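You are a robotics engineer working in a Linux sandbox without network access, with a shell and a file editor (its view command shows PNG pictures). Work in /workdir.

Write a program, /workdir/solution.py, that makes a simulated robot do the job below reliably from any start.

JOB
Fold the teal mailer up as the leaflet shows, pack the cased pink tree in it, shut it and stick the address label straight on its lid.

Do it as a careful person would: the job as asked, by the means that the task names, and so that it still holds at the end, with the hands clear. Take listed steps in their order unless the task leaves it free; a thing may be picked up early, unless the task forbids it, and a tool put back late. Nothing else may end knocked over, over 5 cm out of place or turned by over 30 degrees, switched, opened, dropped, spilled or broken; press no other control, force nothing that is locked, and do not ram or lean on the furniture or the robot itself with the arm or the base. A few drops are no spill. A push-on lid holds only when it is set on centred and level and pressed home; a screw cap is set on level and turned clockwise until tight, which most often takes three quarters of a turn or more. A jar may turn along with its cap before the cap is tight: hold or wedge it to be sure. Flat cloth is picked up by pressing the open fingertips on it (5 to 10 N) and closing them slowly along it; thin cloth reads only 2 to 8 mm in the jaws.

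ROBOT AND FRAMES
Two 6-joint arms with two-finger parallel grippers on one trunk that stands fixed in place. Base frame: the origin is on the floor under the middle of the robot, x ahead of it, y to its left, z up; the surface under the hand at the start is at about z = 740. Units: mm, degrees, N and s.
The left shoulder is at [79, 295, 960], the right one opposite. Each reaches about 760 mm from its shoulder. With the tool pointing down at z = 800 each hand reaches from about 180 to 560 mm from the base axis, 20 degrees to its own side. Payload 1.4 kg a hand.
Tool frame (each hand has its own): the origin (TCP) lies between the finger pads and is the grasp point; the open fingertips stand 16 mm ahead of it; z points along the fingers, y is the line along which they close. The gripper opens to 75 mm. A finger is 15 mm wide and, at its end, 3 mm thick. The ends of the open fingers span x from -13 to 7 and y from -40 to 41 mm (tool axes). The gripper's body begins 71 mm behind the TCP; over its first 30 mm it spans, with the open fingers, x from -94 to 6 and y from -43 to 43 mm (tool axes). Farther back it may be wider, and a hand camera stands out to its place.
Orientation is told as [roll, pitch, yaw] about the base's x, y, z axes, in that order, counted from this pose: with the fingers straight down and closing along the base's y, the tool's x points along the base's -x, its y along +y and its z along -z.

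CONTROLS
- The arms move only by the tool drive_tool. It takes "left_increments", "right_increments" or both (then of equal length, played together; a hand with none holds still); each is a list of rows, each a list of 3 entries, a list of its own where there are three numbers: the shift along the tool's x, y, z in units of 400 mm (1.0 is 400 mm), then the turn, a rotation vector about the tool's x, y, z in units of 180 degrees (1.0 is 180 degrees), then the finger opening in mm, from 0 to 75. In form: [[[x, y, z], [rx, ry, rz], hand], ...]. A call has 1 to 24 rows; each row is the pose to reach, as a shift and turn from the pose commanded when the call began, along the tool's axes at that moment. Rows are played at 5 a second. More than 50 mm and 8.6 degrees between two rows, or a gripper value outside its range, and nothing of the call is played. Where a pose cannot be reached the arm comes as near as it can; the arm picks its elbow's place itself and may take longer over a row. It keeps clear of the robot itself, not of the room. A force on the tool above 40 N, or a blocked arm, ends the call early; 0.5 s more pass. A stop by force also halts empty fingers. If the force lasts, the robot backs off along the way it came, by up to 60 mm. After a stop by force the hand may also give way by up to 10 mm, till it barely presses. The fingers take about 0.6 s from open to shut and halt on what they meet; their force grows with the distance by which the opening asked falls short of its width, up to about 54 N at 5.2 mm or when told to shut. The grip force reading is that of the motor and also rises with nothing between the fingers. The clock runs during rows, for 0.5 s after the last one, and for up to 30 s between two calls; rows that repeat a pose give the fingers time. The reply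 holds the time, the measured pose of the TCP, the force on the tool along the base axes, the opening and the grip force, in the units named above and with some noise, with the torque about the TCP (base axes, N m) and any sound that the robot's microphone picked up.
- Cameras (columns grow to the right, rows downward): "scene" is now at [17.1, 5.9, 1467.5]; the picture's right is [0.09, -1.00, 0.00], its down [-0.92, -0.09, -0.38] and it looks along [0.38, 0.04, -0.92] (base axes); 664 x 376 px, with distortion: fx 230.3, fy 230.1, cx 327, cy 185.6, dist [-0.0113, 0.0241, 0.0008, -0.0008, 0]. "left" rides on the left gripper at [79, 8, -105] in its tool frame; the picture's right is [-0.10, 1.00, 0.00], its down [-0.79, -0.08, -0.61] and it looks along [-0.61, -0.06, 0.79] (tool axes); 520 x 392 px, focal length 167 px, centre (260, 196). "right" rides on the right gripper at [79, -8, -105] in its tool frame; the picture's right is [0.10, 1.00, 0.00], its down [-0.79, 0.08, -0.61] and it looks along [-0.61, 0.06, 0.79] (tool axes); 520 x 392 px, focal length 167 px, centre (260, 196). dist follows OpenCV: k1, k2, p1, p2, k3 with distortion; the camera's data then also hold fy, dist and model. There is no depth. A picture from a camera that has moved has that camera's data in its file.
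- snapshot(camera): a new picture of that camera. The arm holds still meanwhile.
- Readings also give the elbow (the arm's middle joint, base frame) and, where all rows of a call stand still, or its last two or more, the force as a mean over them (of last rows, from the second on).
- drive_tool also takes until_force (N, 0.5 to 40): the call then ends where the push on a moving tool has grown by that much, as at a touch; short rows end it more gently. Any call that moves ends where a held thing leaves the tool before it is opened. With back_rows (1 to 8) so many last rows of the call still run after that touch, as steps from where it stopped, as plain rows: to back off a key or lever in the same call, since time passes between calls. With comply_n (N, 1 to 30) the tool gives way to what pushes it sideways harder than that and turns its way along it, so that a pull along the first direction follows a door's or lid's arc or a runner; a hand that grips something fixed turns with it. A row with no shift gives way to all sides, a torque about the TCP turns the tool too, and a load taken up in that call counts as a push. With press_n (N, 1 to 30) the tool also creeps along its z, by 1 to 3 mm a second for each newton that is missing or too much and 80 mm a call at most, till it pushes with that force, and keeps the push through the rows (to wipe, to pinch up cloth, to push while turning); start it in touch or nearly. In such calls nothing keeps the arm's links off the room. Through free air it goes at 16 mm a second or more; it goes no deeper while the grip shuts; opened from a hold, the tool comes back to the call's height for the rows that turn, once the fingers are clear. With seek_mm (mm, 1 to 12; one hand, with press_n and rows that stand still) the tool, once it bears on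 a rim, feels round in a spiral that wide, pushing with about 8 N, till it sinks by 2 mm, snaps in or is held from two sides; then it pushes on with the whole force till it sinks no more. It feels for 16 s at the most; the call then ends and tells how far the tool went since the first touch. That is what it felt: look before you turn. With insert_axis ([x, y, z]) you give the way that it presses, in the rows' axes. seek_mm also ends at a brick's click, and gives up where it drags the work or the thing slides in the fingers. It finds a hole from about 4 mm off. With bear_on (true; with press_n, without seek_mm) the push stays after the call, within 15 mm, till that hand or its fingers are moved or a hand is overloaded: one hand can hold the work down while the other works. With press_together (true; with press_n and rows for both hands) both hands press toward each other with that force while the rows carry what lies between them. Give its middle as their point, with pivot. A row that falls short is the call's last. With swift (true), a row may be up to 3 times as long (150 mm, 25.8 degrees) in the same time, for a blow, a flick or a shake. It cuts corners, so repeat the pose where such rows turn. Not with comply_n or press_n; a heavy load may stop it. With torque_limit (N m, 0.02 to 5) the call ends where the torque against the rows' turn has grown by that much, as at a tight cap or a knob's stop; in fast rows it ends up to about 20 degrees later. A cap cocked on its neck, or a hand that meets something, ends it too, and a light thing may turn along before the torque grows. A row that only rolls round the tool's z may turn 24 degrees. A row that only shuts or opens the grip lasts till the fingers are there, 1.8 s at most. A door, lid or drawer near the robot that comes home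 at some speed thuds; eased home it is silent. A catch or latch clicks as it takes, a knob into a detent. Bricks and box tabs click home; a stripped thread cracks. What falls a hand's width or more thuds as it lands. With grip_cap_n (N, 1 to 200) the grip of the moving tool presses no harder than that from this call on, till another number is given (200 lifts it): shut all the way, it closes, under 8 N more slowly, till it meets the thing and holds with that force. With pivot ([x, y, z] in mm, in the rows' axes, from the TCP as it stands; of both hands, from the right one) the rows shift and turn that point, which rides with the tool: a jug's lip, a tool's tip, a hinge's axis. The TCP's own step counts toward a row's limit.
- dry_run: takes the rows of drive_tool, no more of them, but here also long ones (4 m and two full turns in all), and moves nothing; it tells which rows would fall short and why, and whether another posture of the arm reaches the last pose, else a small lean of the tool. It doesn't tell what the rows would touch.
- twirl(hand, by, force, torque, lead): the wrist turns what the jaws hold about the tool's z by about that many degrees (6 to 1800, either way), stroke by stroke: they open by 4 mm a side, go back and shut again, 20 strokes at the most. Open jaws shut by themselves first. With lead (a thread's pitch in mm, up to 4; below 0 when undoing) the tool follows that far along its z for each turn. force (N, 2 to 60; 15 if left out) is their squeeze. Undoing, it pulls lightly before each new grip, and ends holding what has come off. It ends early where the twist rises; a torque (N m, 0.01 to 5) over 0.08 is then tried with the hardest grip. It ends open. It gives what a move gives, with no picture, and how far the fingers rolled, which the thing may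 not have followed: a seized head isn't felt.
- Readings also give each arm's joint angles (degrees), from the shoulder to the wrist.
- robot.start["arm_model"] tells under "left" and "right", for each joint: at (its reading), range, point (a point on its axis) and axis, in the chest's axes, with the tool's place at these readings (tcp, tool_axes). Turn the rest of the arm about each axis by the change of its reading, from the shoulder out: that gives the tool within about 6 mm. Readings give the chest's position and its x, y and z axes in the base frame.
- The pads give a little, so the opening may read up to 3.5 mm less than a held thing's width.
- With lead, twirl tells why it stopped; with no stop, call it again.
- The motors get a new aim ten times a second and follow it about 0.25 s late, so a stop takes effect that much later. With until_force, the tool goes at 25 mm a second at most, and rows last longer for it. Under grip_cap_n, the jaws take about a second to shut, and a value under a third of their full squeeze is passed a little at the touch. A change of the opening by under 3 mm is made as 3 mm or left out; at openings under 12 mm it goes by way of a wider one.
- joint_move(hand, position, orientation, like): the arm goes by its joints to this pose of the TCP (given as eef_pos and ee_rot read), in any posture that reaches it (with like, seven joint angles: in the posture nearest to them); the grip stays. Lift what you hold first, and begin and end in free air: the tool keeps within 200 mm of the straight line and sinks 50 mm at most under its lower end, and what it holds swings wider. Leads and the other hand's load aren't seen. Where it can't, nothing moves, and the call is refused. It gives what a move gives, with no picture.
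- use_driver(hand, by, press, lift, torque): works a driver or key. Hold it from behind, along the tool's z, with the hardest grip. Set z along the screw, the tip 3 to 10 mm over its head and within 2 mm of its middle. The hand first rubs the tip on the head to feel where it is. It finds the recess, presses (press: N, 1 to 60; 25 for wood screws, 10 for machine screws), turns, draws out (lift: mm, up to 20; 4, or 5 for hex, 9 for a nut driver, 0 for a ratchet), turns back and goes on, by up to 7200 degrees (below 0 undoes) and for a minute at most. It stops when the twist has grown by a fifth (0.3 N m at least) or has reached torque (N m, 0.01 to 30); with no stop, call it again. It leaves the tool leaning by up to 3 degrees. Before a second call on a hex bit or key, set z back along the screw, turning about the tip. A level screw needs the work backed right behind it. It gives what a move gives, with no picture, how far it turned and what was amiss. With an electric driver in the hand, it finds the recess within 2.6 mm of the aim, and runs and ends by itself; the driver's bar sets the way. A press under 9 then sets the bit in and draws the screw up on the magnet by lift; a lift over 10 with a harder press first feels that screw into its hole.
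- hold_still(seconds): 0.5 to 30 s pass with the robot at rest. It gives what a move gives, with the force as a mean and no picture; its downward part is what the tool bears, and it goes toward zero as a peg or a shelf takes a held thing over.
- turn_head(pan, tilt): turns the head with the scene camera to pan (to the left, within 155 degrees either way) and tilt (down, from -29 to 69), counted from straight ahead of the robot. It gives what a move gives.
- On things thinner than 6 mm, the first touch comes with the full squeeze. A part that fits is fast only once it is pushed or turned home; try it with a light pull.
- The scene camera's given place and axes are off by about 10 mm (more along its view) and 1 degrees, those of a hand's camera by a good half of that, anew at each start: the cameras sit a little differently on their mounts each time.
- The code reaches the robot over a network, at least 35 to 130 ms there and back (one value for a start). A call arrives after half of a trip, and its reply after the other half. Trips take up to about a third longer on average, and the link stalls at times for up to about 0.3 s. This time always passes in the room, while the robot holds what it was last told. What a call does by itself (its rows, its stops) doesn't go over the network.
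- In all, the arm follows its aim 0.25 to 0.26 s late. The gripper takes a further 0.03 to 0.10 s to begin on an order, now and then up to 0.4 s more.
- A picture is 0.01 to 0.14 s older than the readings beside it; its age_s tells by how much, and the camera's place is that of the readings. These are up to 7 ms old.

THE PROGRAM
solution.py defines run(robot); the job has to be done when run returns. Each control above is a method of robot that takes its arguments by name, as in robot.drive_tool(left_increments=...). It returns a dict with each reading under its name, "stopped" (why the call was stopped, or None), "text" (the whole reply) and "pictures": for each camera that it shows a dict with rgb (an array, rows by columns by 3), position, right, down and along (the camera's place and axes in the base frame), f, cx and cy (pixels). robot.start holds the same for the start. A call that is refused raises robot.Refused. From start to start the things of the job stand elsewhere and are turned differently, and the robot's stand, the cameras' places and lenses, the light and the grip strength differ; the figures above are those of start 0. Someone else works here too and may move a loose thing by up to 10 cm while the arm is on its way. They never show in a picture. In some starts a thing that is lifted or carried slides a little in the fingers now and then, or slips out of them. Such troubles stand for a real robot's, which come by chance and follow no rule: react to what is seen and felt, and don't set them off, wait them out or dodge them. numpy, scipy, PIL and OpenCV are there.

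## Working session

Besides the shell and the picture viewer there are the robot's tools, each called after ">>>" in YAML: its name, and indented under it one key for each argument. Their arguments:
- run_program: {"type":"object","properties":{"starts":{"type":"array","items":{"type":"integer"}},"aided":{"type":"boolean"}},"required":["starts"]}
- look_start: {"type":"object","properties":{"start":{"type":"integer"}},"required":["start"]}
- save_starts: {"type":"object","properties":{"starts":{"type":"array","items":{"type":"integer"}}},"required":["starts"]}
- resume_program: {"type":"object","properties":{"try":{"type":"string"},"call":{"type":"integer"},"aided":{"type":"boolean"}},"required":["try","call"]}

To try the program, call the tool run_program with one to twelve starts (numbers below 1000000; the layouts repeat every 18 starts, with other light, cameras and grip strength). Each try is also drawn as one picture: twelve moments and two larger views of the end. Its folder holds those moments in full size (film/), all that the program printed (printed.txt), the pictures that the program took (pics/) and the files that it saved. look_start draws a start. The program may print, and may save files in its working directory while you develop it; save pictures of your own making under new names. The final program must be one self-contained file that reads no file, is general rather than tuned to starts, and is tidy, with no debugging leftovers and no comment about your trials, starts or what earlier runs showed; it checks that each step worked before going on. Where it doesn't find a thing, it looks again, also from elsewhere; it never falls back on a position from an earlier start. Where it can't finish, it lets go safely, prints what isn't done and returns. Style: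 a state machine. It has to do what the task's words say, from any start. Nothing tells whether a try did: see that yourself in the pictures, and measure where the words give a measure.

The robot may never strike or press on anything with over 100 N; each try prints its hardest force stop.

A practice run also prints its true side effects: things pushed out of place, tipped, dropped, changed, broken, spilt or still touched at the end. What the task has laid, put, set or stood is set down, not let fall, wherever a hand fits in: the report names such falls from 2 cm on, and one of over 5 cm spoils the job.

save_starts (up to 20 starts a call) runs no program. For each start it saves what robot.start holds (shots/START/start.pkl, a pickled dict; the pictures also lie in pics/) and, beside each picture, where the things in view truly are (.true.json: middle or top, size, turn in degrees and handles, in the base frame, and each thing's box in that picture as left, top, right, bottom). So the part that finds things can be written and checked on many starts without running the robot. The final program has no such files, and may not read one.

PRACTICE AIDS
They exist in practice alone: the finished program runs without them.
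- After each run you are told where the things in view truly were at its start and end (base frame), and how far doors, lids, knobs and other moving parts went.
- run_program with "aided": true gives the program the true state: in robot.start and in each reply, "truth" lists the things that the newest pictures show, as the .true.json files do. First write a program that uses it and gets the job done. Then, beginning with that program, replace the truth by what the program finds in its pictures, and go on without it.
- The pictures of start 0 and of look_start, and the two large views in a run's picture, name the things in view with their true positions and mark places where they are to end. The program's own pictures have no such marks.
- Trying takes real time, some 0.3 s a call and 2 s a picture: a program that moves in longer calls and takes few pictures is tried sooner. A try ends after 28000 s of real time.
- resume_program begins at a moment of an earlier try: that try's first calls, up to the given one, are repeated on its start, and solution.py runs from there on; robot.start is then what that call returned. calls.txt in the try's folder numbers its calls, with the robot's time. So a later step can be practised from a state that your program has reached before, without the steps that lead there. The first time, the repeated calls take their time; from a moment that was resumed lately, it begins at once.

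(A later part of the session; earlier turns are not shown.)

```bash
cd /workdir; cat src/h_hands.py src/j_mover.py
```

```text
from g_paths import *

# ---------------------------------------------------------------------------
# Single actions of the hands
# ---------------------------------------------------------------------------

NOBODY = (np.array([[0, 0, 1e4]]), np.zeros(1))
LEVEL = np.array([1, 1, 0])
FOLLOWED = 0.8   # share of a dragging fingertip's way that the card follows


def bending(angles):
    """The share of a full bend's moment that a crease takes on its way from the first of these angles."""
    return (np.maximum(angles - angles[0], 0) / (140 - angles[0])) ** 0.7


class Hands(Body):
    def folds(self, side):
        """The crease angles, with that side named left."""
        return self.belief.folds[SAME_SIDE[side]]

    def park(self, hand):
        """Take a hand out of the way. There, in free air, it shows whether its command is still known."""
        pose = posed((300, 430 * SIDE[hand], 1020), 25 * SIDE[hand], -20)
        for _ in range(2):
            if norm((self.aim(hand) - pose)[:3, 3]) > 10:
                self.travel(hand, pose)
            if abs(self.arms[hand].goal - self.arms[hand].q).max() > 1.5:
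                self.arms[hand].adopt()

    def approach(self, plan):
        """Go to the first pose of a plan, and look from there to place the hand exactly."""
        self.travel(plan.hand, plan.poses[0], plan.path.gaps[0])
        if not self.look(plan.hand).good and not self.look('scene').good:
            raise Trouble('the mailer is not as it should be')
        self.arms[plan.hand].contact = plan.contact
        plan.refresh()
        self.settle(plan.hand, plan.poses[0])

    def follow(self, plan, first, last, gap=None, **options):
        gap = plan.path.gaps[first:last] if gap is None else gap
        return self.go(plan.hand, plan.poses[first:last], gap, **options)

    def bear(self, hand, newtons):
        self.go(hand, self.aim(hand), force=pressing(newtons), rest=1)

    def withdraw(self, hand, distance=30):
        self.go(hand, self.aim(hand) @ shift(0, 0, -distance))

    def hold(self, plan):
        """Hold the mailer, by a grip on its card or with shut fingertips."""
        if plan.path.gaps.any():
            self.take_card(plan)
            self.follow(plan, 2, 3, gap=0, pace=8, turn=3)
            if 'front' in plan.path.touching:
                self.belief.expect_fold('front', 90, 2)
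        else:
            self.approach(plan)
            self.follow(plan, 1, 2, pace=8)
        self.bear(plan.hand, plan.path.press)
        plan.place = self.tool(plan.hand)

    def leave(self, plan):
        """End a hold."""
        if plan.path.gaps.any():
            self.release(plan)
            if 'front' in plan.path.touching:
                self.belief.expect_fold('front', 85, 3)
        else:
            self.let_go(plan.hand)

    def lag(self, hand, direction):
        """How far the tool trails its aim along a direction, and the push that would make up for it."""
        arm = self.arms[hand]
        lag = (apply(self.aim(hand), arm.contact) - apply(self.tool(hand), arm.contact)) @ direction
        lever = levers(hand, arm.q, apply(arm.measured, arm.contact)) @ direction
        return lag, lag / (1e3 * lever ** 2 @ (1 / STIFFNESS + np.radians(FLEX)))

    def braced(self, hand, poses, gap, force, holder, **options):
        """Move a tool. The hand on a holder's plan, if there is one, pushes back; where the mailer gives way
        all the same, the tool goes after it."""
        stroke, strokes = Stroke(poses, gap, force), {}
        if holder:
            other = holder.hand
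            drift = apply(self.tool(other), PAD) - apply(holder.place, PAD)
            stroke.poses = shift(drift * LEVEL) @ stroke.poses
            strokes[other] = Stroke(len(stroke.poses) * [self.aim(other)],
                                    force=pressing(holder.path.press) - np.multiply(force, LEVEL))
        self.move({**strokes, hand: stroke}, **options)

    def strive(self, hand, poses, gaps, pushes, limit=8.0, ways=None, holder=None, bias=0):
        """Follow poses against about these forces along the way; push more or less as the tool trails or leads.
        Returns how far it trails at the end."""
        arm, extra = self.arms[hand], 0.0
        if ways is None:
            ways = unit(np.diff(apply(np.concatenate([[self.aim(hand)], poses]), arm.contact), axis=0))
        steps = list(zip(poses, np.broadcast_to(gaps, len(poses)), np.broadcast_to(pushes, len(poses)), ways))
        for i, (pose, gap, push, way) in enumerate(steps):
            for _ in range(4):
                force = np.clip(push + extra, -1, limit)
                self.braced(hand, pose, gap, force * way + bias, holder, pace=10, turn=4, rest=1)
                lag, missing = self.lag(hand, way)
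                extra = np.clip(extra + 0.8 * missing, -1 - push, limit - push)
                if lag < (4.5 if i < len(steps) - 1 else 1.2) or force == limit:
                    break
        return lag

    def drag(self, plans, boxes):
        """Slide the mailer through these poses under a fingertip of each hand. The tips slip a little,
        so each part of the way begins with a look."""
        for plan in plans:
            self.hold(plan)
        for i, box in enumerate([*boxes, boxes[-1], boxes[-1]]):
            start, strokes = self.belief.box, {}
            miss = spot(inv(start) @ box)
            if i >= len(boxes) and norm(miss * (1, 1, 2.5)) < 7:
                break
            tips = np.array([apply(self.tool(plan.hand), TIP) for plan in plans])
            for plan, tip, way in zip(plans, tips, (carry(box @ inv(start), tips) - tips) / FOLLOWED):
                pose = shift(way) @ nudge(vec(0, 0, 0, 0, 0, miss[2]), apply(self.aim(plan.hand), TIP))
                force = plan.path.press * (0.5 * way / max(norm(way), 8) - (0, 0, 1))
                strokes[plan.hand] = Stroke([self.aim(plan.hand), pose @ self.aim(plan.hand)], force=force)
            self.move(strokes, pace=10, turn=3, rest=1)
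            moved = tips + FOLLOWED * (np.array([apply(self.tool(plan.hand), TIP) for plan in plans]) - tips)
            turn = wrap(atand(*(moved[1] - moved[0])[1::-1]) - atand(*(tips[1] - tips[0])[1::-1]))
            self.belief.expect_box(shift(moved.mean(0)) @ spin(0, 0, turn) @ shift(-tips.mean(0)) @ start, 4, 2.5)
            if not any(self.look(camera).good for camera in ('scene', *SIDE)):
                break
        for plan in plans:
            self.let_go(plan.hand)
        self.belief.expect_box(None, 2, 1)

    def let_go(self, hand, height=15):
        """Take the push off a fingertip where it is, and lift it."""
        here = self.tool(hand)
        self.go(hand, [here, shift(0, 0, height) @ here], rest=1)

    def take_card(self, plan):
        """Shut the fingers on the card at a plan's second pose; gently, if they meet it edgewise."""
        width = plan.path.gaps[2]
        self.approach(plan)
        self.follow(plan, 1, 2, pace=10, rest=1)
        self.grip(plan.hand, width + 9, rest=0, grip_cap_n=45 if width < 9 else 14)
        self.grip(plan.hand, 0, rest=4)
        if not max(width - 7, 1) < self.arms[plan.hand].opening < width + 6:
            raise Trouble('the fingers have missed the card')

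    def release(self, plan):
        """Let go of the card, and draw the hand off it the way it came."""
        hand = plan.hand
        self.go(hand, self.tool(hand))
        self.grip(hand, plan.path.gaps[0], rest=2, grip_cap_n=200)
        self.go(hand, self.aim(hand) @ inv(plan.local[1]) @ plan.local[0])

    def steer(self, plan, boxes):
        """Slide the mailer through these poses by its front wall."""
        self.take_card(plan)
        hold = inv(self.belief.box) @ plan.poses[2]
        self.go(plan.hand, boxes @ hold, pace=15, turn=4, rest=1)
        self.settle(plan.hand)
        self.belief.expect_box(boxes[-1], 4, 3)
        self.release(plan)

    def pinch(self, plan):
        """Crease a flat panel, so that its edge stands off the table; tells if the edge followed."""
        hand, arm, gaps = plan.hand, self.arms[plan.hand], plan.path.gaps
        self.approach(plan)
        self.settle(hand, plan.poses[1])
        self.follow(plan, 2, 3)
        self.bear(hand, plan.path.press)
        self.grip(hand, gaps[3], rest=1, grip_cap_n=14)
        inward = unit(apply(plan.poses[2], arm.contact) - apply(plan.poses[2], arm.contact * (1, -1, 1)))
        force = plan.path.press * (0.15 * inward - (0, 0, 1))
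        held = False
        with suppress(Slip):
            self.follow(plan, 3, -3, force=force, turn=2.5)
            if arm.opening > gaps[-1] + 0.7:
                self.follow(plan, -3, None, force=force, turn=3, rest=10)
            held = arm.opening > gaps[-1] + 0.7
            self.go(hand, self.tool(hand))
        self.grip(hand, 75, rest=1, grip_cap_n=200)
        self.go(hand, [shift(0, 0, 10) @ self.tool(hand), plan.poses[0]])
        return held

    def roll(self, plan, crease, stiffness=0):
        """Take a panel between the fingers, bend it over, bring it back to its rest and let go.
        The stiffness is the force that a full bend takes at the plan's point of contact."""
        hand, angles = plan.hand, plan.path.folds[:, INDEX[crease]]
        top = angles.argmax() + 1
        self.take_card(plan)
        if stiffness:
            self.strive(hand, plan.poses[2:top], 0, stiffness * bending(angles[2:top]))
        else:
            self.follow(plan, 2, top, gap=0, force=pressing(2), pace=15, turn=4)
        self.wait(10)
        self.follow(plan, top, -1, gap=0, pace=15, turn=4)
        self.grip(hand, plan.path.gaps[-1], grip_cap_n=200)
        self.follow(plan, -1, None)

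    def poke(self, plan, holder, crease, stiffness, weight=0):
        """Push a panel round with a fingertip, lean on it with a weight if one is given, and ease it back."""
        angles, ways = plan.path.folds[:, INDEX[crease]], self.tangents(plan, crease)
        self.approach(plan)
        self.strive(plan.hand, plan.poses[1:], 0, stiffness * bending(angles[1:]), 2 * stiffness, ways[1:], holder)
        if weight:
            self.follow(plan, -1, None, force=weight * unit(ways[-1] + pressing(1.3)), rest=3)
        self.wait(3)
        self.braced(plan.hand, plan.poses[angles > rest_angle(angles[-1]) - 15][::-1], 0, (0, 0, 0), holder, pace=10)
        self.withdraw(plan.hand, 35)

    def tangents(self, plan, crease):
        """For each stage, the way in which the end of a wall moves as it rises."""
        i = INDEX[crease]
        normals = np.array([folded(folds)[i, :3, 2] for folds in plan.path.folds])
        return normals @ (self.belief.box @ MIRROR[plan.side])[:3, :3].T

    def roll_top(self, plan):
        hand, ways = plan.hand, self.tangents(plan, 'left outer')
        self.approach(plan)
        self.settle(hand, plan.poses[1])
        self.look(hand)
        self.follow(plan, 2, 5, pace=8, rest=1)
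        self.follow(plan, 5, 6, gap=0, rest=3, grip_cap_n=200)
        if not 1 < self.arms[hand].opening < 9:
            raise Trouble('the fingers have missed the side')
        self.follow(plan, 6, 10, gap=0, force=pressing(3), pace=10, turn=4)
        self.wait(10)
        self.follow(plan, 10, 12, gap=0, pace=10, turn=4)
        self.strive(hand, plan.poses[12:15], 0, 1.5, 4, ways[12:15])
        self.follow(plan, 15, 16, gap=0, pace=10, turn=4)
        self.grip(hand, plan.path.gaps[-1])
        self.follow(plan, -1, None)

    def close_side(self, plan):
        """Tells if the tabs have clicked home."""
        hand, gaps, ways = plan.hand, plan.path.gaps, self.tangents(plan, 'left outer')
        inward, down, extra, clicks = ways[6], pressing(1), 0.0, self.clicks

        def reach(stage, gap, force, rest=2):
            self.go(hand, plan.poses[stage], gap, force, sliding=True, pace=8, turn=4, rest=rest)

        self.approach(plan)
        self.follow(plan, 1, 3, pace=10, grip_cap_n=25)
        self.strive(hand, plan.poses[3:7], 75, 1.8, 4, ways[3:7])
        for i in (7, 8):
            reach(i, gaps[i], 1.2 * inward)
        for i, push in zip(range(9, 13), (1, 2, 2.5, 2.5)):
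            for attempt in range(4):
                gap = gaps[i - 1] if attempt == 0 and i > 9 else gaps[i]
                reach(i, gap, 0.8 * inward + (push + extra) * down)
                lag, missing = self.lag(hand, down)
                extra = np.clip(extra + 0.8 * missing, -push, 8)
                if lag < 3 and gap == gaps[i]:
                    break
        for squeeze in (14, 10, 18, 14, 22, 12):
            reach(13, 22, 2 * down)
            self.grip(hand, 0, rest=6, grip_cap_n=20)
            self.lag(hand, down)
            reach(14, 0, 0 * down, 4)
            self.lag(hand, down)
            if self.clicks == clicks and self.arms[hand].opening < 13:
                self.grip(hand, 0, rest=4, grip_cap_n=squeeze)
                reach(15, 0, 16 * down)
                self.lag(hand, down)
                reach(16, 0, 19 * down, 3)
                self.lag(hand, down)
            if self.clicks > clicks:
                break
            self.go(hand, self.tool(hand), 22, sliding=True)
        self.go(hand, self.tool(hand), sliding=True)
        if self.clicks > clicks:
            self.grip(hand, 24, rest=2, grip_cap_n=200)
            self.go(hand, plan.poses[[15, 17]], pace=10)
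        else:
            self.grip(hand, 75, rest=4, grip_cap_n=200)
            self.go(hand, plan.poses[[9, 7, 4, 1, 0]], pace=10)
        return self.clicks > clicks

    def close_lid(self, plan):
        hand, gaps, ways = plan.hand, plan.path.gaps, self.tangents(plan, 'lid')
        inward = np.cross(ways, self.belief.box[:3, 1]) * -1
        self.approach(plan)
        self.settle(hand, plan.poses[1])
        self.strive(hand, plan.poses[2:5], gaps[2:5], (2, 3.5, 4.5), 9, inward[2:5])
        for i, push in zip(range(5, 10), (3.5, 2.8, 2, 1.2, 0.8)):
            self.strive(hand, plan.poses[i:i + 1], gaps[i], 1.3, 5, ways[i:i + 1], bias=push * inward[i])
        for i in (10, 11):
            self.follow(plan, i, i + 1, force=2.5 * ways[i], sliding=True, pace=5, turn=4, rest=1)
            self.lag(hand, ways[i])
        for share in (0.4, 1):
            self.follow(plan, 12, 13, force=pressing(share * plan.path.press), pace=5, rest=2)
            self.lag(hand, ways[12])
        self.wait(10)
        self.follow(plan, 12, 13, rest=1)
        self.follow(plan, 13, None, pace=5)
from itertools import chain
from i_case import *

# ---------------------------------------------------------------------------
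# Bringing the mailer to where the hands can work on it
# ---------------------------------------------------------------------------

SPACING = np.array([20.0, 20.0, 10.0])
LATTICE = (np.arange(240, 521, SPACING[0]), np.arange(-160, 241, SPACING[1]), np.arange(-180, 180, SPACING[2]))
SPOTS = grid(*LATTICE)
BOXES = on_table(*SPOTS.T)
EFFORT = np.array([1, 1, 2.5])   # mm of a fingertip's way for a mm or a degree of the mailer's
DRAG_POINTS = np.array([(0, 115, CARD), (0, -115, CARD), (-25, 0, CARD), (175, 50, CARD), (175, -50, CARD)])


def difference(spots, start):
    d = spots - start
    return vec(d[..., 0], d[..., 1], wrap(d[..., 2]))


def lattice_links():
    """Pairs of neighbouring spots."""
    index = np.arange(len(SPOTS)).reshape([len(axis) for axis in LATTICE])
    pairs = np.vstack([np.c_[index.ravel(), np.roll(index, step, (0, 1, 2)).ravel()]
                       for step in grid(*3 * [(-1, 0, 1)]).astype(int) if step.any()])
    return pairs[(abs(difference(SPOTS[pairs[:, 0]], SPOTS[pairs[:, 1]])) <= SPACING).all(1)]


LINKS = lattice_links()


class Option:
    """One way to share a job out: a path for one hand, and paths on which the other could hold the mailer."""

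    def __init__(self, hand, side, path, folds, holds=()):
        self.hand, self.side, self.path = hand, side, path
        mirror = SAME_SIDE[OTHER[hand]]
        passing = path.folds[1::2, SAME_SIDE[side]][:, mirror]
        self.holds = [hold for make in holds if (hold := make(folds[mirror], passing))]

    def leeway(self, body, boxes):
        room, other = self.path.leeway(body, self.hand, self.side, boxes), OTHER[self.hand]
        fit = room > 0
        if self.holds and fit.any():
            room[fit] = np.minimum(room[fit], np.max([hold.leeway(body, other, other, boxes[fit]) for hold in self.holds], 0))
        return room


class Mover(CaseHandler):
    def review(self):
        """Take both hands out of the way, and look at the mailer."""
        for hand in SIDE:
            self.park(hand)
        return self.look('scene')

    def free_round(self, boxes, folds):
        """How far the mailer at these poses is from other things, or from tipping off the table."""
        points = apply(folded(folds)[RIM_PANEL[::5]], RIM[::5])
        support = carry(boxes, grid((-25, 25), (-60, 60), [0]))[..., 0].min(-1) - self.room.edge
        things = [self.room.obstacles(carry(part, points)).min(-1) for part in np.array_split(boxes, 1 + len(boxes) // 2000)]
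        return np.minimum(np.concatenate(things), support)

    def routes(self):
        """Room round the mailer at each spot, the cost of getting there, and the spot before."""
        free = self.free_round(BOXES, self.belief.folds)
        toll = 1 + 4 * np.exp(-np.maximum(free, -12) / 8) + 1e3 * (free < -8)
        near = norm(difference(SPOTS, spot(self.belief.box)) * EFFORT)
        first = np.flatnonzero(near < near.min() + 20)
        lengths = np.r_[norm(difference(*SPOTS[LINKS.T]) * EFFORT), near[first] + 1]
        sources, targets = np.r_[LINKS[:, 0], 0 * first + len(SPOTS)], np.r_[LINKS[:, 1], first]
        graph = csr_array((lengths * toll[targets], (sources, targets)), 2 * (len(SPOTS) + 1,))
        cost, before = csgraph.dijkstra(graph, indices=len(SPOTS), return_predecessors=True)
        return free, cost[:-1], before

    def route(self, goal, before):
        """Poses from the present one to a spot, smoothed and evenly spaced."""
        steps = [goal]
        while before[steps[0]] < len(SPOTS):
            steps.insert(0, before[steps[0]])
        spots = np.vstack([spot(self.belief.box), SPOTS[steps]])
        spots[:, 2] = np.unwrap(spots[:, 2], period=360)
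        spots[1:-1] = (spots[:-2] + 2 * spots[1:-1] + spots[2:]) / 4
        way = np.r_[0, np.cumsum(norm(np.diff(spots, axis=0) * EFFORT))]
        marks = np.linspace(0, way[-1], int(way[-1] / 35) + 2)
        return on_table(*[np.interp(marks, way, column) for column in spots.T])

    def drag_plans(self, boxes):
        """Plans for a fingertip of each hand on the flat card, well apart, or None."""
        folds, stages = self.belief.folds, np.concatenate([boxes[:1], boxes])
        tips = carry(boxes, DRAG_POINTS)
        flat = (abs(DRAG_POINTS[:, 0]) < 59) | (self.belief.fold('back') < 4)
        usable = np.flatnonzero(flat & (tips[..., 0].min(0) > self.room.edge + 15))
        awkward = abs(tips[..., 0] - 400).max(0)
        pairs = [(a, b) for a in usable for b in usable if (tips[:, a, 1] - tips[:, b, 1]).min() > 50]
        pairs.sort(key=lambda p: awkward[list(p)].sum() - 1.5 * norm(DRAG_POINTS[p[0]] - DRAG_POINTS[p[1]]))
        for pair in pairs[:4]:
            plans, others = [], NOBODY
            for hand, point in zip(SIDE, DRAG_POINTS[list(pair)]):
                path = hold_path(folds, [point], ('bottom', 'lid', 'left outer', 'right outer'), 7, 42, len(boxes))
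                plans.append(Plan(self, hand, 'left', path, stages, others))
                if plans[-1].slack < 0:
                    break
                others = plans[-1].balls()
            else:
                return plans

    def steer_plan(self, boxes):
        plans = [Plan(self, hand, hand, handle_path(self.folds(hand), len(boxes)), np.concatenate([boxes[:1], boxes]),
                      self.balls(OTHER[hand])) for hand in SIDE]
        return min((plan for plan in plans if plan.slack >= 0), key=lambda plan: plan.cost, default=None)

    def advance(self, boxes):
        """Move the mailer along as much of a route as the hands can follow in one go; tells if that was all of it."""
        upright = self.belief.fold('front') > 60
        for count in range(min(len(boxes), 12 if upright else 5), 1, -1):
            plans = (self.steer_plan if upright else self.drag_plans)(boxes[:count])
            if plans:
                (self.steer if upright else self.drag)(plans, boxes[1:count])
                return count == len(boxes)
        raise Trouble('no hand can move the mailer')

    def bring(self, goal):
        """Move the mailer to a spot of the lattice, or as near as a few goes bring it."""
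        for _ in range(9):
            arrived = self.advance(self.route(goal, self.routes()[2]))
            self.review()
            if arrived and norm(difference(SPOTS[goal], spot(self.belief.box)) * EFFORT) < 18:
                return

    def cast(self, options, box, tolerance):
        """Plans for the working and the holding hand, or None."""
        plans = [(Plan(self, option.hand, option.side, option.path, box,
                       NOBODY if option.holds else self.balls(OTHER[option.hand])), option) for option in options]
        for plan, option in sorted(plans, key=lambda pair: pair[0].cost):
            if plan.slack < tolerance:
                continue
            if not option.holds:
                return plan, None
            hand, worker = OTHER[plan.hand], tuple(np.concatenate(part) for part in zip(*plan.balls()))
            for path in option.holds:
                holder = Plan(self, hand, hand, path, box, (len(path.gaps) - 1) * [NOBODY] + [worker])
                if holder.slack >= tolerance:
                    return plan, holder

    def best_spot(self, options, later):
        """A spot that suits these options, and as many of the jobs that follow as can share it."""
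        free, cost, _ = self.routes()
        spots = np.flatnonzero((free > 8) & (cost < 5e3) & (abs(SPOTS[:, 2]) <= 60))
        rooms = [np.full(len(SPOTS), 99.0)]
        for job in chain([options], later):
            room = np.full(len(SPOTS), -99.0)
            room[spots] = np.max([option.leeway(self, BOXES[spots]) for option in job], 0)
            spots = spots[room[spots] > 1]
            if not len(spots):
                break
            rooms.append(np.minimum(rooms[-1], room))
        merit = np.sum([np.where(room > 1, 6 + np.minimum(room, 12) / len(rooms), 0) for room in rooms[1:]], 0) - cost / 60
        merit[(rooms[1:] or [0 * cost])[0] <= 1] = -np.inf
        for tolerance in (0, -2):
            left = merit.copy()
            for _ in range(12):
                goal = left.argmax()
                if left[goal] > -np.inf and self.cast(options, BOXES[goal], tolerance):
                    return goal
                left[norm(difference(SPOTS, SPOTS[goal]) * EFFORT) < 40] = -np.inf
        raise Trouble('there is no place where the hands can do it')

    def arrange(self, options, later=()):
        """Plans for a job; the mailer is first moved if it does not lie well for any of the options."""
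        for tolerance in (-0.5, -2, -2.5):
            plans = self.cast(options(), self.belief.box, tolerance)
            if plans:
                return plans
            self.bring(self.best_spot(options(), later))
        raise Trouble('the mailer does not come to lie where the hands can do it')
```

```bash
cd /workdir; cat src/e_body.py src/d_belief.py
```

```text
from contextlib import suppress
from scipy.sparse import csgraph, csr_array
from scipy.spatial.distance import cdist
from dd_room import *

# ---------------------------------------------------------------------------
# Moving the arms to true poses, and looking
# ---------------------------------------------------------------------------

RAISED = np.array([-20, -5, 90, 75, 90, 0.0])   # joint angles of an arm that is high over the table


class Trouble(Exception):
    """A step has not gone as it should."""


class Slip(Trouble):
    """What a hand held has left it."""


class Stroke:
    """Poses for a tool to pass, with its opening and the force that its point `at` exerts at each."""

    def __init__(self, poses, gap=None, force=(0, 0, 0), at=None):
        self.poses, self.at = np.reshape(poses, (-1, 4, 4)), at
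        self.gaps = None if gap is None else np.broadcast_to(gap, len(self.poses))
        self.forces = np.broadcast_to(force, (len(self.poses), 3))


class Arm:
    def __init__(self, hand, start):
        self.hand, self.gap, self.held = hand, 75.0, np.zeros((0, 4))
        self.read(start)
        self.adopt()
        self.given_mount = inv(self.measured) @ View(start['pictures'][hand]).given
        self.mount = self.given_mount

    def read(self, reply):
        R = Rotation.from_euler('xyz', reply[f'{self.hand}_ee_rot'], degrees=True)
        self.measured = shift(reply[f'{self.hand}_eef_pos']) @ spin(R.as_rotvec(degrees=True)) @ DOWN
        self.q = inverse(self.hand, self.measured)
        self.opening = reply[f'{self.hand}_finger_gap']

    def adopt(self):
        """Take the measured pose as the commanded one."""
        self.command, self.goal = self.measured, self.q
        self.force, self.contact, self.lead = np.zeros(3), TIP, np.zeros(6)

    @property
    def load(self):
        """Torques of the motors beyond the arm's weight."""
        return STIFFNESS * np.radians(inverse(self.hand, self.command) - self.q)

    def lead_rows(self, goals):
        """How far each joint's command has to be ahead of it, against friction."""
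        leads = []
        for step in np.diff(np.vstack([self.goal, goals]), axis=0):
            moving = abs(step) > 0.02
            self.lead = np.where(moving, np.clip(self.lead + 2 * step, -FRICTION, FRICTION), self.lead)
            leads.append(self.lead)
        return np.array(leads)


def loaded(hand, q, contact, force):
    """The joint commands with which a point of the tool exerts a force while the arm stands at q."""
    torques = (levers(hand, q, apply(forward(hand, q), contact)) @ force[..., None])[..., 0]
    return q + torques * (FLEX + np.degrees(1 / STIFFNESS))


def plate_distance(points):
    return (points @ PLATE[:, :3].T + PLATE[:, 3]).max(-1)


def ball_distance(points, centres, radii):
    flat = points.reshape(-1, 3)
    parts = np.array_split(flat, 1 + len(flat) * len(radii) // 10 ** 6)
    return np.concatenate([(cdist(part, centres) - radii).min(1) for part in parts]).reshape(points.shape[:-1])


def row_count(A, B, pace, turn):
    return int(np.ceil(max(norm(B[:3, 3] - A[:3, 3]) / pace, norm(rotvec(inv(A) @ B)) / turn, 1e-6)))


class Body:
    """The robot together with what is believed about it and the mailer."""

    def __init__(self, robot):
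        self.robot, self.belief, self.room = robot, Belief(), None
        self.arms = {hand: Arm(hand, robot.start) for hand in SIDE}
        self.random, self.clicks = np.random.default_rng(0), 0

    def call(self, control, **arguments):
        try:
            reply = getattr(self.robot, control)(**arguments)
        except self.robot.Refused as refusal:
            raise Trouble(f'{control} was refused: {refusal}')
        if 'time_s' in reply:
            for arm in self.arms.values():
                arm.read(reply)
        self.clicks += sum(line.count('click') for line in reply['text'].splitlines() if line.startswith('heard'))
        return reply

    def tool(self, hand):
        arm = self.arms[hand]
        return self.belief.tool(hand, arm.q, arm.load)

    def aim(self, hand):
        return self.belief.tool(hand, self.arms[hand].goal)

    def balls_at(self, hand, q, gap, load=0):
        """Balls that cover an arm and what it holds."""
        (centres, radii), held = self.belief.balls(hand, q, gap, load), self.arms[hand].held
        return np.concatenate([centres, carry(self.belief.tool(hand, q, load), held[:, :3])], -2), np.r_[radii, held[:, 3]]

    def balls(self, hand):
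        arm = self.arms[hand]
        return self.balls_at(hand, arm.q, max(arm.opening, 0), arm.load)

    def wait(self, seconds):
        for part in np.diff(np.linspace(0, seconds, int(np.ceil(seconds / 30)) + 1)):
            self.call('hold_still', seconds=float(part))

    def play(self, tracks, rest=0, **options):
        """Play rows of (joint goals, openings, forces) for one hand or both; returns the replies' text."""
        commands, gaps = {}, {}
        for hand, (goals, openings, forces) in tracks.items():
            arm = self.arms[hand]
            q = loaded(hand, goals, arm.contact, forces) + arm.lead_rows(goals)
            commands[hand] = np.concatenate([[arm.command], forward(hand, np.clip(q, Q_MIN + 1, Q_MAX - 1))])
            gaps[hand] = np.clip(openings, 0, 75)
            arm.goal, arm.gap, arm.force = goals[-1], gaps[hand][-1], forces[-1]
        rows = []
        for i in range(len(goals)):
            count = max(row_count(C[i], C[i + 1], 48, 8.4) for C in commands.values())
            rows += [{hand: (blend(C[i], C[i + 1], (k + 1) / count), gaps[hand][i]) for hand, C in commands.items()}
                     for k in range(count)]
        rows += rest * rows[-1:]
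        text = ''
        for first in range(0, len(rows), 24):
            chunk = rows[first:first + 24]
            for hand in tracks:
                steps = inv(self.arms[hand].command) @ np.array([row[hand][0] for row in chunk])
                options[f'{hand}_increments'] = [
                    [(step[:3, 3] / 400).tolist(), (rotvec(step) / 180).tolist(), float(row[hand][1])]
                    for step, row in zip(steps, chunk)]
            reply = self.call('drive_tool', **options)
            text += reply['text']
            if reply['stopped'] or 'out of reach' in reply['text']:
                for hand in tracks:
                    self.arms[hand].adopt()
                reason = reply['stopped'] or 'out of reach'
                raise (Slip if 'left the tool' in reason else Trouble)(f'a move ended early: {reason}')
            for hand in tracks:
                self.arms[hand].command = chunk[-1][hand][0]
        return text

    def move(self, strokes, pace=20, turn=5, rest=0, **options):
        """Move the tools along straight lines through the poses of their strokes."""
        keys = {}
        for hand, stroke in strokes.items():
            arm = self.arms[hand]
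            arm.contact = arm.contact if stroke.at is None else stroke.at
            gaps = np.full(len(stroke.poses), arm.gap) if stroke.gaps is None else stroke.gaps
            keys[hand] = (np.concatenate([[self.aim(hand)], stroke.poses]), np.r_[arm.gap, gaps],
                          np.vstack([arm.force, stroke.forces]))
        parts = {hand: [] for hand in keys}
        for i in range(len(stroke.poses)):
            count = max(max(row_count(poses[i], poses[i + 1], pace, turn), int(norm(forces[i + 1] - forces[i]) / 5))
                        for poses, _, forces in keys.values())
            t = np.arange(1, count + 1) / count
            for hand, (poses, gaps, forces) in keys.items():
                goals = self.belief.joints(hand, blend(poses[i], poses[i + 1], t))
                if joint_margin(goals).min() < -6:
                    raise Trouble(f'the {hand} hand cannot follow its path')
                parts[hand].append((goals, gaps[i] + t * (gaps[i + 1] - gaps[i]),
                                    forces[i] + t[:, None] * (forces[i + 1] - forces[i])))
        return self.play({hand: [np.concatenate(p) for p in zip(*parts[hand])] for hand in parts}, rest, **options)

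    def go(self, hand, poses, gap=None, force=(0, 0, 0), at=None, sliding=False, **options):
        """Move one tool. Where card is meant to be sliding in the fingers, a stop for that is passed over."""
        stroke = Stroke(poses, gap, force, at)
        for _ in range(4 * sliding):
            with suppress(Slip):
                return self.move({hand: stroke}, **options)
            stroke = Stroke(stroke.poses[-1], None if gap is None else stroke.gaps[-1], stroke.forces[-1])
        return self.move({hand: stroke}, **options)

    def grip(self, hand, gap, rest=3, **options):
        arm = self.arms[hand]
        return self.play({hand: (arm.goal[None], np.array([gap]), arm.force[None])}, rest, **options)

    def settle(self, hand, pose=None, within=0.8):
        """In free air, trim the command until the fingertips are where they should be."""
        arm = self.arms[hand]
        if pose is not None:
            self.go(hand, pose, rest=1)
        for _ in range(4):
            if norm(apply(arm.measured, TIP) - apply(forward(hand, arm.goal), TIP)) < within:
                return
            miss = arm.goal - arm.q
            arm.lead = np.clip(arm.lead + miss + 0.5 * FRICTION * np.sign(miss) * (abs(miss) > 0.08), -1.2, 1.2)
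            self.grip(hand, arm.gap, rest=1)

    def distances(self, centres, others):
        """Distances of points from the things on the table, the table, the plate and the other arm's balls."""
        table = centres[..., 2] - TABLE
        things = self.room.obstacles(centres) if self.room else table
        return things, table, plate_distance(centres), ball_distance(centres, *others) - 10

    def clearance(self, hand, q, gap):
        """Distances of an arm at the readings q from the mailer, and those other distances."""
        centres, radii = self.balls_at(hand, q, gap)
        card = card_distance(self.belief.box @ folded(self.belief.folds), centres).min(0)
        return (np.stack([card, *self.distances(centres, self.balls(OTHER[hand]))], -2) - radii).min(-1)

    def free_way(self, hand, start, end, gap):
        """Joint angles that lead through free air from one posture to another, by a road map whose roads are
        checked as they are needed. Near its ends the way may be about as tight as they are."""
        ends = np.array([start, end])
        tight, tools = np.minimum(self.clearance(hand, ends, gap), 25), self.belief.tool(hand, ends)
        marks = np.array([TIP, WRIST_CENTRE])

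        def lack(q):
            if not len(q):
                return np.zeros(0)
            away = norm(carry(self.belief.tool(hand, q), marks)[:, None] - carry(tools, marks)).mean(-1)
            needed = np.minimum((tight + away[..., None] / 8).min(1) - 3, 22)
            return np.maximum((needed - self.clearance(hand, q, gap)).max(1), -joint_margin(q))

        def road(a, b):
            return np.linspace(a, b, int(abs(b - a).max() / 1.5) + 2)[1:]

        if lack(road(start, end)).max() <= 0:
            return road(start, end)
        height, lean = grid((15, 40, 90, 150), (0, 0.5, 1)).T[..., None]
        above = shift(0, 0, (1 - lean) * height) @ tools @ shift(0, 0, -lean * height)
        share = np.array([0.15, 0.3, 0.6, 1])[:, None, None]
        nodes = np.vstack([ends, *self.belief.joints(hand, above), *(ends + share * (RAISED - ends)),
                           *(ends + share * (RAISED - ends) * (0, 1, 1, 1, 0, 0))])
        for allowed in (0, 0, 0, 3, 6, 12):
            nodes = nodes[(lack(nodes) <= allowed) | (np.arange(len(nodes)) < 2)]
            nodes = nodes[np.r_[:min(len(nodes), 40), max(len(nodes) - 40, 40):len(nodes)]]
            lengths, checked = cdist(*2 * [nodes * (1, 1, 1, 0.6, 0.6, 0.4)]) ** 1.2 + 8, set()
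            first, second = np.triu_indices(len(nodes), 1)
            for t in (0.5, 0.25, 0.75):
                free = lack(nodes[first] + t * (nodes[second] - nodes[first])) <= allowed
                lengths[first[~free], second[~free]] = lengths[second[~free], first[~free]] = 0
                first, second = first[free], second[free]
            for _ in range(100):
                before, chain = csgraph.dijkstra(lengths, indices=1, return_predecessors=True)[1], [0]
                while chain[-1] not in (1, -9999):
                    chain.append(before[chain[-1]])
                if chain[-1] != 1:
                    break
                for a, b in zip(chain, chain[1:]):
                    if (a, b) not in checked and lack(road(nodes[a], nodes[b])).max() > allowed:
                        lengths[a, b] = lengths[b, a] = 0
                        break
                    checked.add((a, b))
                else:
                    return np.vstack([road(nodes[a], nodes[b]) for a, b in zip(chain, chain[1:])])
            seeds = ends[self.random.integers(2, size=80)]
            seeds += self.random.random((80, 1)) ** 2 * (nodes[self.random.integers(len(nodes), size=80)] - seeds)
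            steps = self.random.normal((0, -0.4, -0.4, 0, 0, 0), 1, seeds.shape) * self.random.uniform(2, 15, (80, 1))
            nodes = np.vstack([nodes, seeds + steps])
        raise Trouble(f'no free way for the {hand} hand')

    def travel(self, hand, pose, gap=None):
        """Take a hand through free air to a pose, slowly where it passes near things."""
        arm = self.arms[hand]
        gap = arm.gap if gap is None else gap
        start, end = arm.goal, self.belief.joints(hand, pose)
        if joint_margin(end) < 0:
            raise Trouble(f'the {hand} hand cannot reach its place')
        if gap < arm.gap - 3:
            self.grip(hand, gap, rest=2)
        q = self.free_way(hand, start, end, arm.opening if len(arm.held) else arm.gap)
        tools = forward(hand, np.vstack([start, q]))
        haste = np.clip(self.clearance(hand, q, arm.gap)[:, :2].min(1) / 45, 0.3, 1)
        effort = np.cumsum(np.maximum(norm(np.diff(tools[:, :3, 3], axis=0)) / 36,
                                      norm(rotvec(inv(tools[:-1]) @ tools[1:])) / 8) / haste)
        marks = np.linspace(0, effort[-1], int(effort[-1]) + 2)[1:]
        q = vec(*[np.interp(marks, np.r_[0, effort], column) for column in np.vstack([start, q]).T])
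        self.play({hand: (q, np.full(len(q), arm.gap), np.zeros((len(q), 3)))}, rest=1)
        if gap != arm.gap:
            self.grip(hand, gap, rest=2)

    def snapshot(self, camera):
        return View(self.call('snapshot', camera=camera)['pictures'][camera])

    def camera(self, name, view, x=None):
        """The true pose of the camera that took a picture just now."""
        if name == 'scene':
            return self.belief.scene(view.given, x)
        arm = self.arms[name]
        return self.belief.tool(name, inverse(name, view.given @ inv(arm.given_mount)), arm.load, x) @ arm.mount

    def fit(self, name, view):
        parts = [self.balls(hand) for hand in SIDE]
        riding = np.concatenate([np.full(len(radii), hand == name) for hand, (_, radii) in zip(SIDE, parts)])
        noise = np.repeat((0.3, 0.03) if name == 'scene' else (0.7, 0.15), 3)
        return self.belief.fit(view, lambda x: self.camera(name, view, x),
                               [np.concatenate(p) for p in zip(*parts)], riding, noise)

    def look(self, name, view=None, guesses=()):
        """Learn from a picture if the mailer fits it. Each guess (crease angles by name) is tried too;
        a poor fit is tried again with more doubt and from other first guesses."""
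        view, belief = view or self.snapshot(name), self.belief
        belief.doubt()
        prior, spread, best = belief.x, belief.P, None
        loose = np.r_[belief.BOX, belief.FOLDS]
        for attempt in range(-len(guesses) - 1, 7):
            if attempt >= 0 and best.share > 0.8:
                break
            belief.x, belief.P = prior.copy(), spread.copy()
            if attempt >= 0:
                belief.doubt(3 + 2 * min(attempt, 4))
            if attempt >= 2:
                belief.x[loose] += self.random.multivariate_normal(0 * loose, belief.P[np.ix_(loose, loose)] / 2)
            if attempt < -1:
                for crease, angle in guesses[attempt + 1].items():
                    belief.expect_fold(crease, angle, 8)
            for _ in range(3):
                fit = self.fit(name, view)
                fit.start, step = (belief.x, belief.P), fit.gain @ fit.change
                if abs(step).max() < 3:
                    break
                belief.x = belief.x + step
            fit.merit = fit.share * fit.agrees.sum() / (1.1 if attempt >= 0 else 1)
            if best is None or fit.merit > best.merit:
                best = fit
        best.good = best.share > 0.55 and best.agrees.sum() > 30
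        belief.x, belief.P = best.start if best.good else (prior, spread)
        if best.good:
            belief.accept(best)
        return best
from c_sight import *

# ---------------------------------------------------------------------------
# What is believed about the arms, the cameras and the mailer: one Kalman filter
# ---------------------------------------------------------------------------

PLATE = np.array([(1, 0, 0, -165), (-1, 0, 0, -80), (0, 1, 0, -410), (0, -1, 0, -410), (0, 0, 1, -852),
                  (0, 0, -1, 785)], float)   # the plate that carries both arms


class Belief:
    JOINTS = {'left': slice(0, 6), 'right': slice(6, 12)}
    SEAT = {'left': slice(12, 18), 'right': slice(18, 24)}
    STAND, SCENE, BOX, FOLDS = slice(24, 30), slice(30, 36), slice(36, 42), slice(42, 42 + len(PANELS))

    def __init__(self):
        sigma = np.r_[2 * [1.5, 1.5, 1.5, 2, 2, 2], 2 * [1.5, 1.5, 1.5, 0.3, 0.3, 0.3], 5, 5, 5, 0.5, 0.7, 0.5,
                      10, 10, 14, 1, 1, 1, 20, 20, 0.1, 0.03, 0.03, 4, np.full(len(PANELS), 0.2)]
        self.x, self.P = np.zeros(len(sigma)), np.diag(sigma ** 2)
        self.x[self.STAND][4] = -0.6
        self.anchor, self.locked = on_table(0, 0, 0), np.arange(len(PANELS)) == INDEX['bottom']

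    def seat(self, hand, x):
        return nudge(x[..., self.STAND], (60, 0, 960)) @ nudge(x[..., self.SEAT[hand]], shoulder(hand))

    def links_at(self, hand, q, load, x=None):
        """The angles that the links truly have at the readings q."""
        x = self.x if x is None else x
        return q + x[..., self.JOINTS[hand]] - FLEX * (weight_torque(hand, q) + load)

    def tool(self, hand, q, load=0, x=None):
        x = self.x if x is None else x
        return self.seat(hand, x) @ forward(hand, self.links_at(hand, q, load, x))

    def joints(self, hand, M):
        """The readings at which the unloaded tool truly has the pose M."""
        q = inverse(hand, inv(self.seat(hand, self.x)) @ M) - self.x[self.JOINTS[hand]]
        return q + FLEX * weight_torque(hand, q)

    def balls(self, hand, q, gap, load=0):
        centres, radii = arm_balls(hand, self.links_at(hand, q, load), gap)
        return apply(self.seat(hand, self.x), centres), radii

    def scene(self, given, x=None):
        return given @ nudge((self.x if x is None else x)[..., self.SCENE])

    def box_at(self, x):
        return self.anchor @ nudge(x[..., self.BOX])

    @property
    def box(self):
        return self.box_at(self.x)

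    @property
    def folds(self):
        return self.x[self.FOLDS]

    def fold(self, name):
        return self.folds[INDEX[name]]

    def reset(self, index, value, sigma):
        self.x[index], self.P[index, :], self.P[:, index] = value, 0, 0
        self.P[index, index] = np.square(sigma)

    def expect_fold(self, name, angle, sigma):
        self.reset(self.FOLDS.start + INDEX[name], angle, sigma)

    def lock_fold(self, name, angle, sigma=0.5):
        self.expect_fold(name, angle, sigma)
        self.locked[INDEX[name]] = True

    def doubt(self, scale=1.0):
        """Creases that have been bent creep unless they are locked, and the mailer is easily nudged."""
        bent = np.minimum(abs(self.folds), 50)
        bent[INDEX['lid']] = bent[INDEX['back']] / 2
        index = np.r_[self.BOX, self.FOLDS]
        self.P[index, index] += np.square(scale * np.r_[0.15, 0.15, 0, 0, 0, 0.1, (0.1 + bent / 35) * ~self.locked])

    def expect_box(self, pose=None, slide=0.0, turn=0.0, tilt=0.05):
        """The mailer may have moved on the table, to about this pose."""
        self.anchor = on_table(*spot(self.box if pose is None else pose))
        index = self.BOX.start + np.arange(6)
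        self.x[index] = 0
        self.P[index, index] += np.square([slide, slide, 0, 0, 0, turn])
        self.reset(index[2:5], 0, [0.1 + tilt, tilt, tilt])

    def fit(self, view, camera_at, balls, riding, noise):
        """Fit the mailer to a picture. camera_at(x) is the camera's pose for states x;
        balls hide things, and those marked riding move with the camera."""
        states = self.x + 1e-3 * np.vstack([0 * self.x, np.eye(len(self.x))])
        cameras = inv(self.box_at(states)) @ camera_at(states)
        about = apply(cameras[0], (0, 0, 120))
        moves = cameras[1:] @ inv(cameras[0])
        H = np.c_[1e3 * (apply(moves, about) - about), 1e3 * rotvec(moves), np.eye(len(self.x))[:, self.FOLDS]].T
        prior = H @ self.P @ H.T + np.diag(np.r_[noise, np.full(len(PANELS), 0.2)] ** 2)
        centres = apply(inv(self.box), balls[0])

        def hiders(moved):
            return np.where(riding[:, None], apply(moved, centres), centres), balls[1]

        fit = Fit(view, cameras[0], self.folds, prior, about, hiders)
        fit.gain, fit.prior = self.P @ H.T @ inv(prior), prior
        return fit

    def accept(self, fit):
        self.x = self.x + fit.gain @ fit.change
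        self.P = self.P - fit.gain @ (fit.prior - fit.spread) @ fit.gain.T
```

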